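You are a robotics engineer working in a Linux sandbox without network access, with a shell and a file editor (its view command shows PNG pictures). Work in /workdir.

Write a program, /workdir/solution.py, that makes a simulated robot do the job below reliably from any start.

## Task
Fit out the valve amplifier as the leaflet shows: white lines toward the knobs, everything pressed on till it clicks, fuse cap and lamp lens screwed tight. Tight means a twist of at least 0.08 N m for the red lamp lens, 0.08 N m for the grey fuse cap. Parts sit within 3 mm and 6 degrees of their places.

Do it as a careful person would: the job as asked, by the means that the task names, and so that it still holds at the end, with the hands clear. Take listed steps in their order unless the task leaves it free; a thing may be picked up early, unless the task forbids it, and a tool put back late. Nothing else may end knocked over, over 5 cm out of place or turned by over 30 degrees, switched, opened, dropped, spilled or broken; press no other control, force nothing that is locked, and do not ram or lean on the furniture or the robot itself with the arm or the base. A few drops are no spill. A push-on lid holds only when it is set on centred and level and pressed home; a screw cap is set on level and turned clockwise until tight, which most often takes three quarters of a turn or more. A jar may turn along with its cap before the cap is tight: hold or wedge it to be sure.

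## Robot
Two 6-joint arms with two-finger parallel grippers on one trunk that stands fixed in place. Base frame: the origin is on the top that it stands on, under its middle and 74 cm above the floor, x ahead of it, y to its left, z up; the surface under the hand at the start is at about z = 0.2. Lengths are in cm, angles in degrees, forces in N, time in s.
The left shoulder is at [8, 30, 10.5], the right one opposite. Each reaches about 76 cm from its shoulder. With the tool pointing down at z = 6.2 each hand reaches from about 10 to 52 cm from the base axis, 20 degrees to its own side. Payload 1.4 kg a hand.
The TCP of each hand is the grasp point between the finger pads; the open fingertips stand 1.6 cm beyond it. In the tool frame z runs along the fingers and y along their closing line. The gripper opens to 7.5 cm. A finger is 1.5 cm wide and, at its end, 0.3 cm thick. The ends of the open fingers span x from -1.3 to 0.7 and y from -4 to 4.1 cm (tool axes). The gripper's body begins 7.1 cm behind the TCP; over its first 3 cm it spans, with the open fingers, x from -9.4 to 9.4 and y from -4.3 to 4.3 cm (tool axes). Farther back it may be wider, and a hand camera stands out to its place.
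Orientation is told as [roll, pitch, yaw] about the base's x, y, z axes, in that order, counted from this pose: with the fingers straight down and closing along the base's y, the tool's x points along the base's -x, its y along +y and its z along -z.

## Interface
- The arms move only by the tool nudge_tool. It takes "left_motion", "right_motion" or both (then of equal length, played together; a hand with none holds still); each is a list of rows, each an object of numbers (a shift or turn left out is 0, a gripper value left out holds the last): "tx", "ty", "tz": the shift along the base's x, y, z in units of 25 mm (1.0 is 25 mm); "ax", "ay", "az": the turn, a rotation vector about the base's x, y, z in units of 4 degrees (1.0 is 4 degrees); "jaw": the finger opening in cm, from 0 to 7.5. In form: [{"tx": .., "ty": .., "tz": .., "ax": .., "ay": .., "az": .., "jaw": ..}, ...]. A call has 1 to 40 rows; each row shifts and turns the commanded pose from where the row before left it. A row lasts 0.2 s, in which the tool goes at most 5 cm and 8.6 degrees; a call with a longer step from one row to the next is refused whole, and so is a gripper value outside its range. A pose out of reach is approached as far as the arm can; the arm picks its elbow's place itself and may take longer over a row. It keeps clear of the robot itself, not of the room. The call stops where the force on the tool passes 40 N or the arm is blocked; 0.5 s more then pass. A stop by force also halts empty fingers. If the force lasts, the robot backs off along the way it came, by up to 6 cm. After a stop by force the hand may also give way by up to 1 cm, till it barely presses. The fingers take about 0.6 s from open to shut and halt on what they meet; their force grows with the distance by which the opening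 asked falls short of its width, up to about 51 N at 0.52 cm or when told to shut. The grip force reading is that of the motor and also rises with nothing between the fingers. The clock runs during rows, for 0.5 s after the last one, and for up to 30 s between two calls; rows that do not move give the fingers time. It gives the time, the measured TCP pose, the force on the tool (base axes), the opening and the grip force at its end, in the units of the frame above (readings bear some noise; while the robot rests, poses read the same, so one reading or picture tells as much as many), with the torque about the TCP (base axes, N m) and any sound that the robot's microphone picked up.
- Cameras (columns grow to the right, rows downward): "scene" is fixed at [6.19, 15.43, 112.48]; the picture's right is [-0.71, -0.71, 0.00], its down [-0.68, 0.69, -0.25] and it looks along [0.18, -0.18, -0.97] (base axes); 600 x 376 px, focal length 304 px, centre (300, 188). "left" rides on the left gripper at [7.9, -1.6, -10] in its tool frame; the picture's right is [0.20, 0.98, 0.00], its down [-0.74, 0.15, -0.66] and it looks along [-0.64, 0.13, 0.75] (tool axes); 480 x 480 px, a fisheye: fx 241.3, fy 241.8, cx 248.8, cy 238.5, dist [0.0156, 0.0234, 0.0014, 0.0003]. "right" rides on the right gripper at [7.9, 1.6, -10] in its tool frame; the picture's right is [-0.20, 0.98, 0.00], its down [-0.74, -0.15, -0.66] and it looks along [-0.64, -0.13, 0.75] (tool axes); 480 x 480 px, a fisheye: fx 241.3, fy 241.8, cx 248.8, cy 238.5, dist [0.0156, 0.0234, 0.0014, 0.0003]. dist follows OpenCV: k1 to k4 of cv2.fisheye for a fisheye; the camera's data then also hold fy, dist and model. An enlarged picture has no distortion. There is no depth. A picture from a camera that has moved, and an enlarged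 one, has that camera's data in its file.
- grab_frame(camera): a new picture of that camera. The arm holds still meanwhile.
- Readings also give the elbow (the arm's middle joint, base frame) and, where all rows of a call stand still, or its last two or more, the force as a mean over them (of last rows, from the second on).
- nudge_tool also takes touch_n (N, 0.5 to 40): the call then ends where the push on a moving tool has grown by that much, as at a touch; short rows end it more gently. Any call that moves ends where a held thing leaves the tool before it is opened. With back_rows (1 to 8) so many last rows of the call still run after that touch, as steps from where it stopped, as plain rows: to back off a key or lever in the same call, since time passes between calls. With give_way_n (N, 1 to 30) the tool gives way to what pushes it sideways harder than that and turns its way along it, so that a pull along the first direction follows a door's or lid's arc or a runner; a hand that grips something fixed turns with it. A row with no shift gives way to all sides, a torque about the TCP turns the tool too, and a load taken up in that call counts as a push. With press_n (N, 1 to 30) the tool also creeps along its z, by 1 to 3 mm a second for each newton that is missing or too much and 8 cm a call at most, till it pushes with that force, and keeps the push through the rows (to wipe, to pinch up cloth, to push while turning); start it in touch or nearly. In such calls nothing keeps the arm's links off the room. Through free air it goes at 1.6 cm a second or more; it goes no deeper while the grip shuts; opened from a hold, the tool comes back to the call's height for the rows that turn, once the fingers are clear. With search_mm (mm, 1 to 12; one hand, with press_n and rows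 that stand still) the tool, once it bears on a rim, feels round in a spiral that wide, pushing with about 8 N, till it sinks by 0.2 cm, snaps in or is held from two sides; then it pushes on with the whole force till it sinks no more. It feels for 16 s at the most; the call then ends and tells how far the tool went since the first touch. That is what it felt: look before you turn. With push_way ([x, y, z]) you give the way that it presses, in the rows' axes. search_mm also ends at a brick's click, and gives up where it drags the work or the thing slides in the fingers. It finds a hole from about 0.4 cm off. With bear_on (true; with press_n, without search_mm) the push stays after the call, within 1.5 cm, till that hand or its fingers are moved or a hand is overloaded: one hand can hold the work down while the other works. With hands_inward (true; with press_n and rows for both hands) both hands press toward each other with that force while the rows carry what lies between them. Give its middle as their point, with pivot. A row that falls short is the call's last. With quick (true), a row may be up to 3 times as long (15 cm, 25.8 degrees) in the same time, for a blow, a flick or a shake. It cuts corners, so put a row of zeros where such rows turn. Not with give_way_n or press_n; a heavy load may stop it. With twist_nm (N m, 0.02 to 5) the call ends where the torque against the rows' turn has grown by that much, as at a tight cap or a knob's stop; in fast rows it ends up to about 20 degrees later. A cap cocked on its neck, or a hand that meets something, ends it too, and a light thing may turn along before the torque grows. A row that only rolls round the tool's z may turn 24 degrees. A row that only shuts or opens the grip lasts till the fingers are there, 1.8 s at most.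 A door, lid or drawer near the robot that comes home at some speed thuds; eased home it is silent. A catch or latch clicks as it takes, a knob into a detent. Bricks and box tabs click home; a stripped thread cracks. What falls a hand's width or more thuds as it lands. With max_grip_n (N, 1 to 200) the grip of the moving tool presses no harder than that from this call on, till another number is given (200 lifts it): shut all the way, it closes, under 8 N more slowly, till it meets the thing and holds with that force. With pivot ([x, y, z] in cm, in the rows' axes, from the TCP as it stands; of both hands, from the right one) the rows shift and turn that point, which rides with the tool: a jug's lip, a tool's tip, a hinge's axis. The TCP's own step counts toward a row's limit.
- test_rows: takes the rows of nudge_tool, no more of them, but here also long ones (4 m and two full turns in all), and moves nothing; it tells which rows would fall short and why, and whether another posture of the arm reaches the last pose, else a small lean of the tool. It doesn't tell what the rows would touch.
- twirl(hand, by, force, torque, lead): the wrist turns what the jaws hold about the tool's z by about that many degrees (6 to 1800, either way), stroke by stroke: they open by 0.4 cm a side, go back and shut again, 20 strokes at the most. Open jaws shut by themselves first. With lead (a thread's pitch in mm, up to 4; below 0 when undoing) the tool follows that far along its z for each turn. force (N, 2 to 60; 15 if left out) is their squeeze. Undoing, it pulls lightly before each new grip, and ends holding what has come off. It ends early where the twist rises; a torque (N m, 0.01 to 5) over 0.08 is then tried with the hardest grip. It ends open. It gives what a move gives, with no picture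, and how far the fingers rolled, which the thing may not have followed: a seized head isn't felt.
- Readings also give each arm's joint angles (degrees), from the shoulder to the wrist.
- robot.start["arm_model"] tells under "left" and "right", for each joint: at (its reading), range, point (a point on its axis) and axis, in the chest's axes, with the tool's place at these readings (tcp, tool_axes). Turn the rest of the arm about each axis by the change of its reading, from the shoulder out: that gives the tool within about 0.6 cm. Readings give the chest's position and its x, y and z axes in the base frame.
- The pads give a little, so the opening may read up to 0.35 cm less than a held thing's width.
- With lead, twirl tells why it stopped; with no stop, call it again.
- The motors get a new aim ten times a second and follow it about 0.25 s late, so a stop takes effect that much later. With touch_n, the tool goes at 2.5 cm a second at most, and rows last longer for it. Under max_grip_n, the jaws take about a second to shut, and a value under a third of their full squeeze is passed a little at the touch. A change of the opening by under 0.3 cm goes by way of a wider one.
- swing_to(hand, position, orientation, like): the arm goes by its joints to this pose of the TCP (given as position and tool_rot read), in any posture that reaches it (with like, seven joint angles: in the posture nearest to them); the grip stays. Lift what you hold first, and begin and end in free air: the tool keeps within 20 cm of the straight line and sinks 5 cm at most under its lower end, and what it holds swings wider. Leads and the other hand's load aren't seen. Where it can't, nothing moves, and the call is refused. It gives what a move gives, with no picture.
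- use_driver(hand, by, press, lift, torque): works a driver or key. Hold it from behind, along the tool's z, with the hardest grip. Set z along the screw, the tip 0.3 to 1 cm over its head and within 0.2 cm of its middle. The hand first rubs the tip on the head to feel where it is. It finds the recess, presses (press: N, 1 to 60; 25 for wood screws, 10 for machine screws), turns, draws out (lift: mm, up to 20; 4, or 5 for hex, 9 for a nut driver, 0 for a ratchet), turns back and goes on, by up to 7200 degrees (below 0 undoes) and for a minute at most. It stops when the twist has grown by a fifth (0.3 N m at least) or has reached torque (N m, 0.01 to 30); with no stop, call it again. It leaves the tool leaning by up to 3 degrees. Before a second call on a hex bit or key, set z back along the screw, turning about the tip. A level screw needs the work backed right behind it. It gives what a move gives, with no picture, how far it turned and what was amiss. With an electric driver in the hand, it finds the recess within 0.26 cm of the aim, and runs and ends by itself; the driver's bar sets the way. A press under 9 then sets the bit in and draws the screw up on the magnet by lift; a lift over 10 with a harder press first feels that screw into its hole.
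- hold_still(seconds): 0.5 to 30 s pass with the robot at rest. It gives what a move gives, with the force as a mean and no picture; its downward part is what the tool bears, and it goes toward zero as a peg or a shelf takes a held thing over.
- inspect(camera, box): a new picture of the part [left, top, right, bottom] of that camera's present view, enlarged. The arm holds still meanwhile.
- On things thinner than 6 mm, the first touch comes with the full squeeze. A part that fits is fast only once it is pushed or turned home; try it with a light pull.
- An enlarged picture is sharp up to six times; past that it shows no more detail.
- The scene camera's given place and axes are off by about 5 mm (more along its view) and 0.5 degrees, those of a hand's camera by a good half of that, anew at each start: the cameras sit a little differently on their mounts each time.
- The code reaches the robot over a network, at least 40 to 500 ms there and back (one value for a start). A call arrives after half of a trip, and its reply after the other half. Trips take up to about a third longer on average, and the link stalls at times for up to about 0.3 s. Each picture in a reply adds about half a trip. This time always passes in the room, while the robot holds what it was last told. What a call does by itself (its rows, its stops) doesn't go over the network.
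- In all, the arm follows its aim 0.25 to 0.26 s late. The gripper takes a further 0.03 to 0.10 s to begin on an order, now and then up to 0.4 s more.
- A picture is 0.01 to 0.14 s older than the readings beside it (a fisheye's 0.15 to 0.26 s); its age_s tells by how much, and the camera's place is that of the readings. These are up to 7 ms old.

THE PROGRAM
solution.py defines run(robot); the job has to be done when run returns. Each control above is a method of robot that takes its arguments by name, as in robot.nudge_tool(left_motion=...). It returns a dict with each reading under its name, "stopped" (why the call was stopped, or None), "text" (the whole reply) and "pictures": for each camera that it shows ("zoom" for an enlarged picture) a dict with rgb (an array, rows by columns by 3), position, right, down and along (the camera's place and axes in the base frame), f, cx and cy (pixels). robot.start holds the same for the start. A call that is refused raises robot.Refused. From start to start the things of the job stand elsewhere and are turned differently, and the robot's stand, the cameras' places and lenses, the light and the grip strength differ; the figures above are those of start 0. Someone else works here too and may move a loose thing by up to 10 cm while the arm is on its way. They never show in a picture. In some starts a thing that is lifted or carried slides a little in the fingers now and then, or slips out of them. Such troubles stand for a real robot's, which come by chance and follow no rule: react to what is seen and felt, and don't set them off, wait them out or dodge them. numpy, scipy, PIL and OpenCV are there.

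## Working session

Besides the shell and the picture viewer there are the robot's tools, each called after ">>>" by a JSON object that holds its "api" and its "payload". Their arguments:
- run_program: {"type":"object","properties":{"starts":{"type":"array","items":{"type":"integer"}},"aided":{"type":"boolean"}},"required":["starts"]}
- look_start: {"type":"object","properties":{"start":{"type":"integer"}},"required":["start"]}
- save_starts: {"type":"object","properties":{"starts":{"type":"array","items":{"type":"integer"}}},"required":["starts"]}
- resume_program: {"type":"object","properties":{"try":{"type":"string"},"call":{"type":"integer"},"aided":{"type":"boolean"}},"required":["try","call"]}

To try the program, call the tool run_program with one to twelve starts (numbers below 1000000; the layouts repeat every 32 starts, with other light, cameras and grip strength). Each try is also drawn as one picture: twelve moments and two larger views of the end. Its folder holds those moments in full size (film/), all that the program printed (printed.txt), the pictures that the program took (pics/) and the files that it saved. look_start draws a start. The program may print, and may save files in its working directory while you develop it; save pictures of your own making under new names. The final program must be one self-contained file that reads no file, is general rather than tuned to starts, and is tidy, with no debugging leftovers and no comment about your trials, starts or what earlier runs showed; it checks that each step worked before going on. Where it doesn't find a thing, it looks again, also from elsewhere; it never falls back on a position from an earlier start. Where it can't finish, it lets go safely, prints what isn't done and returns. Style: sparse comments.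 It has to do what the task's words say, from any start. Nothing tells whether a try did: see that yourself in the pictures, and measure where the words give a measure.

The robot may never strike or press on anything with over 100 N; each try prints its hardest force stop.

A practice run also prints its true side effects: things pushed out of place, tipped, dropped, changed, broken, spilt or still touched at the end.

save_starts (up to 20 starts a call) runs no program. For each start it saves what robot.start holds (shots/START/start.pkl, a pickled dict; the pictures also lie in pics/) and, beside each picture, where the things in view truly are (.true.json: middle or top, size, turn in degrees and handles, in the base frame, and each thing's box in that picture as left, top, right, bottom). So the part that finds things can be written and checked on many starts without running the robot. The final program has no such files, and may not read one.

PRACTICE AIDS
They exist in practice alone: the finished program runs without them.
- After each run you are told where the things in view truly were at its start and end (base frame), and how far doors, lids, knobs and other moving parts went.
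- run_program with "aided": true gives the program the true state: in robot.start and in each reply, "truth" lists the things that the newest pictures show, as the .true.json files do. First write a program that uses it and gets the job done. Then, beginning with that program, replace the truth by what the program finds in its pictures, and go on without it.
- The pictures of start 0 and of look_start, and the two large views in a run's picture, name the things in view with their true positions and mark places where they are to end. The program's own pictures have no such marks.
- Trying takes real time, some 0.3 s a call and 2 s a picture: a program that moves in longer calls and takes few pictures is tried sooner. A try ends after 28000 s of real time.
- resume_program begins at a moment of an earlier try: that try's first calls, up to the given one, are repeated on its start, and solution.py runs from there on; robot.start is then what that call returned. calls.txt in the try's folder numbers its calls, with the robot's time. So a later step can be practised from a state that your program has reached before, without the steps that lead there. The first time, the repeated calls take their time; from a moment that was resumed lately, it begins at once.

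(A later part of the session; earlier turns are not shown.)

View /tmp/m.png

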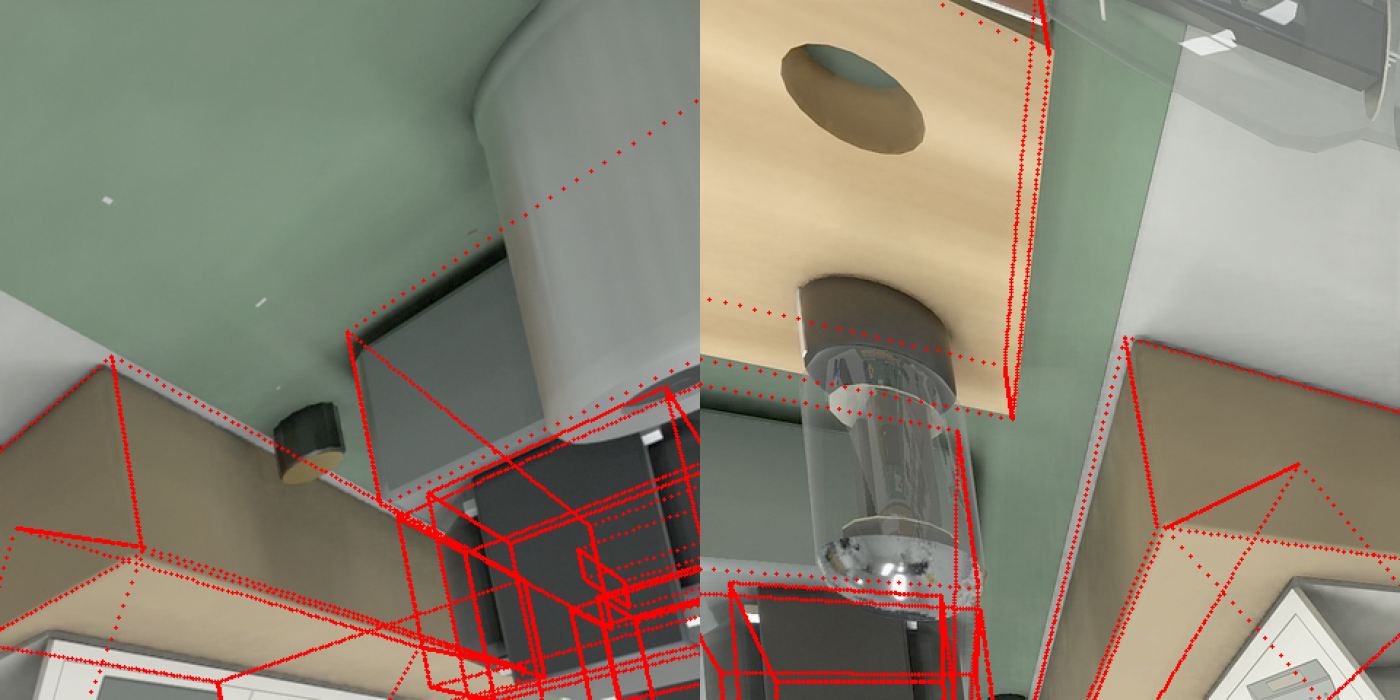

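```bash
cd /workdir && ls && wc -l src/*.py && cat mk.sh && cat tools/sub.py && ls tools exp && cat src/kin.py src/cam.py src/bench.py
```

```text
exp
mk.sh
pics
runs
shots
solution.py
src
start0
tools
   266 src/arm.py
    85 src/bench.py
    75 src/berths.py
    93 src/cam.py
   170 src/find.py
   387 src/job.py
   118 src/kin.py
    92 src/parts.py
   165 src/plan.py
   132 src/room.py
    60 src/route.py
   114 src/scout.py
   155 src/shape.py
   195 src/station.py
  2107 total
cd /workdir; cat src/kin.py src/cam.py src/bench.py src/room.py src/shape.py src/arm.py src/route.py src/parts.py src/berths.py src/find.py src/station.py src/plan.py src/scout.py src/job.py > /tmp/core.py
cat /tmp/core.py exp/shapes0.py exp/dev.py exp/dev2.py > /tmp/lib1.py
cat /tmp/lib1.py $1 > solution.py; python3 -c "import ast;ast.parse(open('solution.py').read())"
def sub(p,*pairs):
    p='/workdir/'+(p if '/' in p else 'src/'+p+'.py');s=open(p).read()
    for a,b in zip(pairs[::2],pairs[1::2]):
        assert s.count(a)==1,(p,a,s.count(a));s=s.replace(a,b)
    open(p,'w').write(s)
def between(p,a,b,new):
    p='/workdir/'+(p if '/' in p else 'src/'+p+'.py');s=open(p).read();i=s.index(a);j=s.index(b,i);open(p,'w').write(s[:i]+new+s[j:])
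exp:
base.py
dev.py
dev2.py
e1.py
e2.py
e3.py
e4.py
e5.py
e6.py
e7.py
e8.py
r10.py
r11.py
r12.py
r13.py
r14.py
r15.py
r6.py
r7.py
r8.py
r9.py
shapes0.py
trace.py

tools:
all.sh
bundle.py
bundle0.py
bundle2.py
bundle3.py
cl.py
col.py
det.py
det2.py
ev.sh
fitarm.py
fitarm2.py
fitarm3.py
fitarm4.py
fitclose.py
fix.py
fix2.py
hard.py
lay.py
lg.sh
maps.py
mem.sh
mont.py
names.py
pl.py
pl2.py
pnp0.py
self.py
self2.py
sub.py
sv.py
yc.py
import copy
import math
import numpy as np
import cv2
from scipy.linalg import block_diag
from scipy.optimize import least_squares
from scipy.spatial.transform import Rotation

UP = np.array([0.0, 0.0, 1.0])
TOOL_DOWN = np.diag([-1.0, 1.0, -1.0])
SIDE = {"left": 1.0, "right": -1.0}
UPPER, FORE, WRIST, ELBOW_KINK = 26.39, 25.23, 7.39, 13.78
HAND = np.array([4.40, 0.0, 16.63])
SHOULDER_X, SHOULDER_Y, SHOULDER_Z, SHOULDER_OUT = 6.0, 30.0, 10.5, 2.0


def unit(v):
    v = np.asarray(v, float)
    return v / (np.linalg.norm(v, axis=-1, keepdims=True) + 1e-12)


def rot(v):
    """Rotation matrix of a rotation vector in degrees."""
    return Rotation.from_rotvec(np.radians(v)).as_matrix()


def rotvec(R):
    return np.degrees(Rotation.from_matrix(R).as_rotvec())


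def pose(R=None, p=(0, 0, 0)):
    T = np.eye(4)
    if R is not None:
        T[:3, :3] = R
    T[:3, 3] = p
    return T


def inv(T):
    return pose(T[:3, :3].T, -T[:3, :3].T @ T[:3, 3])


def apply(T, P):
    return np.asarray(P, float) @ T[:3, :3].T + T[:3, 3]


def limits(hand):
    turn = (-173, 148) if hand == "left" else (-148, 173)
    return np.array([turn, (-88, 118), (2, 175), (-88, 88), (-88, 88), (-118, 118)], float)


def from_reading(hand, j):
    s = SIDE[hand]
    return np.array([-s * j[0], j[1], j[3], j[4], s * (j[5] - 90), s * j[6]])


def to_reading(hand, q):
    s = SIDE[hand]
    return [float(v) for v in (-s * q[0], q[1], 0, q[2], q[3], 90 + s * q[4], s * q[5])]


def spin(axis, deg):
    a = np.radians(deg)
    c, s = np.cos(a), np.sin(a)
    R = np.zeros(np.shape(a) + (3, 3))
    i, j = (axis + 1) % 3, (axis + 2) % 3
    R[..., axis, axis] = 1
    R[..., i, i] = R[..., j, j] = c
    R[..., j, i], R[..., i, j] = s, -s
    return R


def chain(hand, q):
    """Tool pose and the shoulder, elbow, wrist and hand joints for joint angles (..., 6)."""
    q = np.asarray(q, float)
    A = spin(2, q[..., 0])
    shoulder = np.array([SHOULDER_X, SIDE[hand] * SHOULDER_Y, SHOULDER_Z]) + SHOULDER_OUT * A[..., 0]
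    elbow = shoulder + UPPER * (A @ spin(1, q[..., 1]))[..., 2]
    wrist = elbow + FORE * (A @ spin(1, q[..., 1] + q[..., 2] - ELBOW_KINK))[..., 2]
    B = A @ spin(1, q[..., 1] + q[..., 2] + q[..., 3] - 180)
    knuckle = wrist - WRIST * B[..., 2]
    R = B @ spin(0, q[..., 4]) @ spin(2, q[..., 5]) @ TOOL_DOWN
    T = np.zeros(q.shape[:-1] + (4, 4))
    T[..., :3, :3], T[..., :3, 3], T[..., 3, 3] = R, knuckle + R @ HAND, 1
    return T, np.stack([shoulder, elbow, wrist, knuckle], -2)


def fk(hand, q):
    return chain(hand, q)[0]


def ik(hand, T):
    """Joint angles for tool poses (..., 4, 4) and the margin to the nearest joint limit."""
    R, p = T[..., :3, :3], T[..., :3, 3]
    k = p - R @ HAND - np.array([SHOULDER_X, SIDE[hand] * SHOULDER_Y, SHOULDER_Z])
    a = np.degrees(np.arctan2(k[..., 1], k[..., 0]))
    M = spin(2, -a) @ R @ TOOL_DOWN
    side = np.degrees(np.arcsin(np.clip(-M[..., 1, 2], -1, 1)))
    pitch = np.arctan2(M[..., 0, 2], M[..., 2, 2])
    roll = np.degrees(np.arctan2(M[..., 1, 0], M[..., 1, 1]))
    r = np.hypot(k[..., 0], k[..., 1]) - SHOULDER_OUT + WRIST * np.sin(pitch)
    z = k[..., 2] + WRIST * np.cos(pitch)
    c = (r * r + z * z - UPPER ** 2 - FORE ** 2) / (2 * UPPER * FORE)
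    bend = np.arccos(np.clip(c, -1, 1))
    q1 = np.degrees(np.arctan2(r, z) - np.arctan2(FORE * np.sin(bend), UPPER + FORE * np.cos(bend)))
    q2 = np.degrees(bend) + ELBOW_KINK
    q = np.stack([a, q1, q2, np.degrees(pitch) + 180 - q1 - q2, side, roll], -1)
    lim = limits(hand)
    margin = np.minimum(q - lim[:, 0], lim[:, 1] - q).min(-1)
    margin = np.minimum(margin, np.where(c < 1, np.degrees(bend) - 15, -15 - 100 * (c - 1)))
    return q, margin


def jacobian(hand, q, point=(0, 0, 0)):
    """Shift (cm) of a tool point and turn (degrees) per degree of each joint."""
    T = fk(hand, q + np.r_[np.eye(6), -np.eye(6)] * 0.05)
    p = T[:, :3, :3] @ np.asarray(point, float) + T[:, :3, 3]
    return np.r_[(p[:6] - p[6:]).T, rotvec(T[:6, :3, :3] @ T[6:, :3, :3].transpose(0, 2, 1)).T] * 10


class View:
    """A picture with its lens and the pose of its camera."""

    def __init__(self, pic, T=None):
        self.rgb = pic["rgb"]
        self.f = np.array([pic["f"], pic.get("fy", pic["f"])], float)
        self.c = np.array([pic["cx"], pic["cy"]], float) - 0.5
        self.dist = np.array(pic["dist"], float) if pic.get("model") == "fisheye" else None
        u, _, vt = np.linalg.svd(np.c_[pic["right"], pic["down"], pic["along"]])
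        self.told = pose(u @ vt, pic["position"])
        self.T = self.told if T is None else T
        self.screens, self.doubt = [], 0.3

    @property
    def eye(self):
        return self.T[:3, 3]

    def bend(self, th):
        return th * (1 + np.polyval(np.r_[self.dist[::-1], 0], th * th))

    def project(self, P, T=None):
        T = (self.T if T is None else T).astype(P.dtype)
        p = (P - T[:3, 3]) @ T[:3, :3]
        if self.dist is None:
            return self.c.astype(P.dtype) + p[..., :2] * (float(self.f[0]) / np.maximum(p[..., 2:], 1e-3))
        r = np.hypot(p[..., :1], p[..., 1:2]) + 1e-9
        return self.c + self.f * p[..., :2] * self.bend(np.arctan2(r, p[..., 2:])) / r

    def ray(self, uv):
        m = (np.asarray(uv, float) - self.c) / self.f
        if self.dist is None:
            d = unit(np.concatenate([m, np.ones_like(m[..., :1])], -1))
        else:
            r = np.linalg.norm(m, axis=-1, keepdims=True) + 1e-9
            grid = np.linspace(0, 1.7, 400)
            th = np.interp(r, self.bend(grid), grid)
            d = np.concatenate([m / r * np.sin(th), np.cos(th)], -1)
        return d @ self.T[:3, :3].T

    def on_plane(self, uv, z):
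        d = self.ray(uv)
        return self.eye + d * (z - self.eye[2]) / d[..., 2:]

    def inside(self, uv, edge=1):
        h, w = self.rgb.shape[:2]
        ok = (uv[..., 0] >= edge) & (uv[..., 0] <= w - 1 - edge) & (uv[..., 1] >= edge) & (uv[..., 1] <= h - 1 - edge)
        if self.dist is not None:
            ok &= np.linalg.norm((uv - self.c) / self.f, axis=-1) < 1.08
        return ok

    def read(self, uv, image=None):
        image = self.rgb if image is None else image
        flat = np.clip(uv, -1e4, 1e4).reshape(-1, 2).astype(np.float32)
        n = len(flat)
        grid = np.resize(flat, (max(1, -(-n // 512)), 512, 2))
        out = cv2.remap(image, grid, None, cv2.INTER_LINEAR, borderMode=cv2.BORDER_REPLICATE)
        return out.reshape((-1,) + image.shape[2:])[:n].reshape(uv.shape[:-1] + image.shape[2:])

    def scale(self, place):
        """Pixels to a centimetre at a place."""
        far = np.linalg.norm(place - self.eye, axis=-1)
        return self.f[0] / (far if self.dist is not None else np.maximum((place - self.eye) @ self.T[:3, 2], 0.6 * far))

    def patch(self, place, half, scale):
        """A small picture about a place, as if the camera had been turned to it."""
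        view, size = copy.copy(self), round(half * scale)
        view.T, view.dist = pose(frame(place - self.eye), self.eye), None
        view.f, view.c = np.full(2, scale * np.linalg.norm(place - self.eye)), np.full(2, float(size))
        pixels = np.stack(np.meshgrid(*[np.arange(2.0 * size + 1)] * 2), -1)
        view.rgb = self.tones(self.project(self.eye + view.ray(pixels)), 0.4 * self.scale(place) / scale) - 12
        return view

    def tones(self, uv, blur):
        """Colours at pixels, blurred by so many pixels and with their black lifted."""
        blur, size = max(blur, 0.7), np.array(self.rgb.shape[1::-1])
        low = np.clip(uv.reshape(-1, 2).min(0) - 3 * blur - 1, 0, size - 2).astype(int)
        high = np.clip(uv.reshape(-1, 2).max(0) + 3 * blur + 3, low + 2, size).astype(int)
        patch = self.rgb[low[1]:high[1], low[0]:high[0]].astype(np.float32)
        return self.read(uv - low, cv2.GaussianBlur(patch, (0, 0), blur)) + 12

    def sees(self, P):
        """Which points lie in the picture with none of the known solids before them."""
        flat = P.reshape(-1, 3)
        ok = self.inside(self.project(flat), 3)
        ok[ok] = in_sight(flat[ok], self.eye, self.screens)
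        return ok.reshape(P.shape[:-1])


def nudged(T, x):
    """T shifted by x[:3] (cm) and turned about its own origin by x[3:] (degrees), in world axes."""
    return pose(rot(x[3:6]) @ T[:3, :3], T[:3, 3] + x[:3])


# All places are told in the bench frame: on the table under the middle of the chassis, knobs toward -x.
MAT, DECK, SOCKET_TOP, RACK_TOP = 0.2, 6.25, 7.75, 2.0
SOCKETS = np.array([(x, y, SOCKET_TOP) for x, y in
                    ((0.8, 12.6), (0.8, 6.6), (0.8, 0.2), (0.8, -6.4), (0.8, -12.6), (7.8, 3.0), (7.8, -3.0))])
FRONT = np.array([(-6.8, y, DECK) for y in (11.8, 5.65, 0.0, -6.2, -12.2)])
RACK_HOLES = np.array([(x, y, RACK_TOP) for x in (-9.6, -3.2, 3.2, 9.6) for y in (23.0, 29.4)][1:])
FUSE_HOLE = pose(p=(-9.6, 23.0, MAT))  # the rack's narrow hole


def lattice(centre, half, step):
    """A level grid of points; rows run along x, columns along y."""
    gx, gy = (np.arange(-round(h / step), round(h / step) + 1) * step for h in np.broadcast_to(half, 2))
    return np.stack(np.meshgrid(gx, gy, [0.0], indexing="ij"), -1)[:, :, 0] + centre


def peak(score):
    """Offset of a map's highest point from the map's middle, in cells, and its height."""
    at = np.array(np.unravel_index(score.argmax(), score.shape))
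    fine = np.zeros(2)
    if (at > 0).all() and (at < np.array(score.shape) - 1).all():
        for k, line in enumerate((score[at[0] - 1:at[0] + 2, at[1]], score[at[0], at[1] - 1:at[1] + 2])):
            fine[k] = 0.5 * (line[0] - line[2]) / (line[0] - 2 * line[1] + line[2] - 1e-9)
    return at + fine - (np.array(score.shape) - 1) / 2, float(score.max())


def draw_socket():
    x, y, _ = np.moveaxis(lattice(0, 2.2, 0.02), -1, 0)
    r = np.hypot(x, y)
    face = np.where(r < 1.6, 1.0, 0.55)
    for a in np.radians(22.5 + 45 * np.arange(8)):
        face[np.hypot(x - 0.875 * np.cos(a), y - 0.875 * np.sin(a)) < 0.16] = 0.25
    face[(r < 0.43) | ((x < 0) & (x > -0.68) & (abs(y) < 0.16))] = 0.28
    face[(x < -1.12) & (x > -1.48) & (abs(y) < 0.1)] = 0.3
    return face.astype(np.float32)


SOCKET_FACE = draw_socket()


def match_socket(view, place, reach, step, half):
    """Pixel of the empty socket nearest to a place, and how well it matches."""
    blur = max(0.6 * step, 0.9 * np.linalg.norm(place - view.eye) / view.f[0])
    cells = (lattice(0, half, step) / 0.02 + 110).astype(np.float32)
    face = cv2.remap(cv2.GaussianBlur(SOCKET_FACE, (0, 0), blur / 0.02), cells[..., 1], cells[..., 0], cv2.INTER_LINEAR)
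    seen = view.read(view.project(lattice(place, round(half / step) * step + reach, step)))[..., 1].astype(np.float32)
    off, score = peak(cv2.matchTemplate(seen, face, cv2.TM_CCOEFF_NORMED))
    uv = view.project(place + np.r_[off * step, 0])
    return uv, score * view.inside(uv, 1.2 * view.f[0] / np.linalg.norm(place - view.eye))


def sight_sockets(view, places, reach, doubt):
    """Corrects the view's pose by the empty sockets; gives those found and their pixels."""
    first = view.T
    for reach, step, half, least in ((reach, 0.1, 2.0, 0.6), (0.8, 0.1, 1.8, 0.7), (0.25, 0.05, 1.15, 0.8)):
        uv, score = map(np.array, zip(*(match_socket(view, p, reach, step, half) for p in places)))
        ok = score > least
        if ok.sum() < 4:
            view.T = first
            return None
        pixel = step * view.f[0] / np.linalg.norm(places.mean(0) - view.eye) * min(1.0, reach / 2)
        fit = least_squares(lambda x: np.r_[(view.project(places[ok], nudged(first, x)) - uv[ok]).ravel() / pixel,
                                            x / np.repeat(doubt, 3)], np.zeros(6), loss="soft_l1")
        view.T = nudged(first, fit.x)
    ok[ok] = np.abs(fit.fun[:-6]).reshape(-1, 2).max(1) < 10
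    return (places[ok], uv[ok]) if ok.sum() >= 4 else None


def guess_chassis(view):
    """Likely chassis poses in the frame of the view's pose, best first, from the pattern of pale sockets."""
    step, middle = 0.3, view.on_plane(view.c, SOCKET_TOP)
    grid = lattice(middle, 66, step)
    uv = view.project(grid)
    grey = np.log(view.read(uv)[..., :2].mean(-1) + 10).astype(np.float32)
    r = np.linalg.norm(lattice(0, 2.7, step), axis=-1)
    disc, ring = r < 1.5, (r > 2.0) & (r < 2.7)
    spot = np.clip(cv2.filter2D(grey, -1, disc / disc.sum() - ring / ring.sum()), -0.1, 0.2) * view.inside(uv)
    found = []
    for turn in range(-60, 61, 3):
        shifts = np.round(SOCKETS @ spin(2, turn).T / step).astype(int)
        total = sum(np.roll(spot, -s[:2], (0, 1)) for s in shifts)
        off, score = peak(cv2.GaussianBlur(total, (0, 0), 1))
        found.append((score, pose(spin(2, turn), np.r_[middle[:2] + off * step, 0])))
    return [T for _, T in sorted(found, key=lambda f: -f[0])]
```

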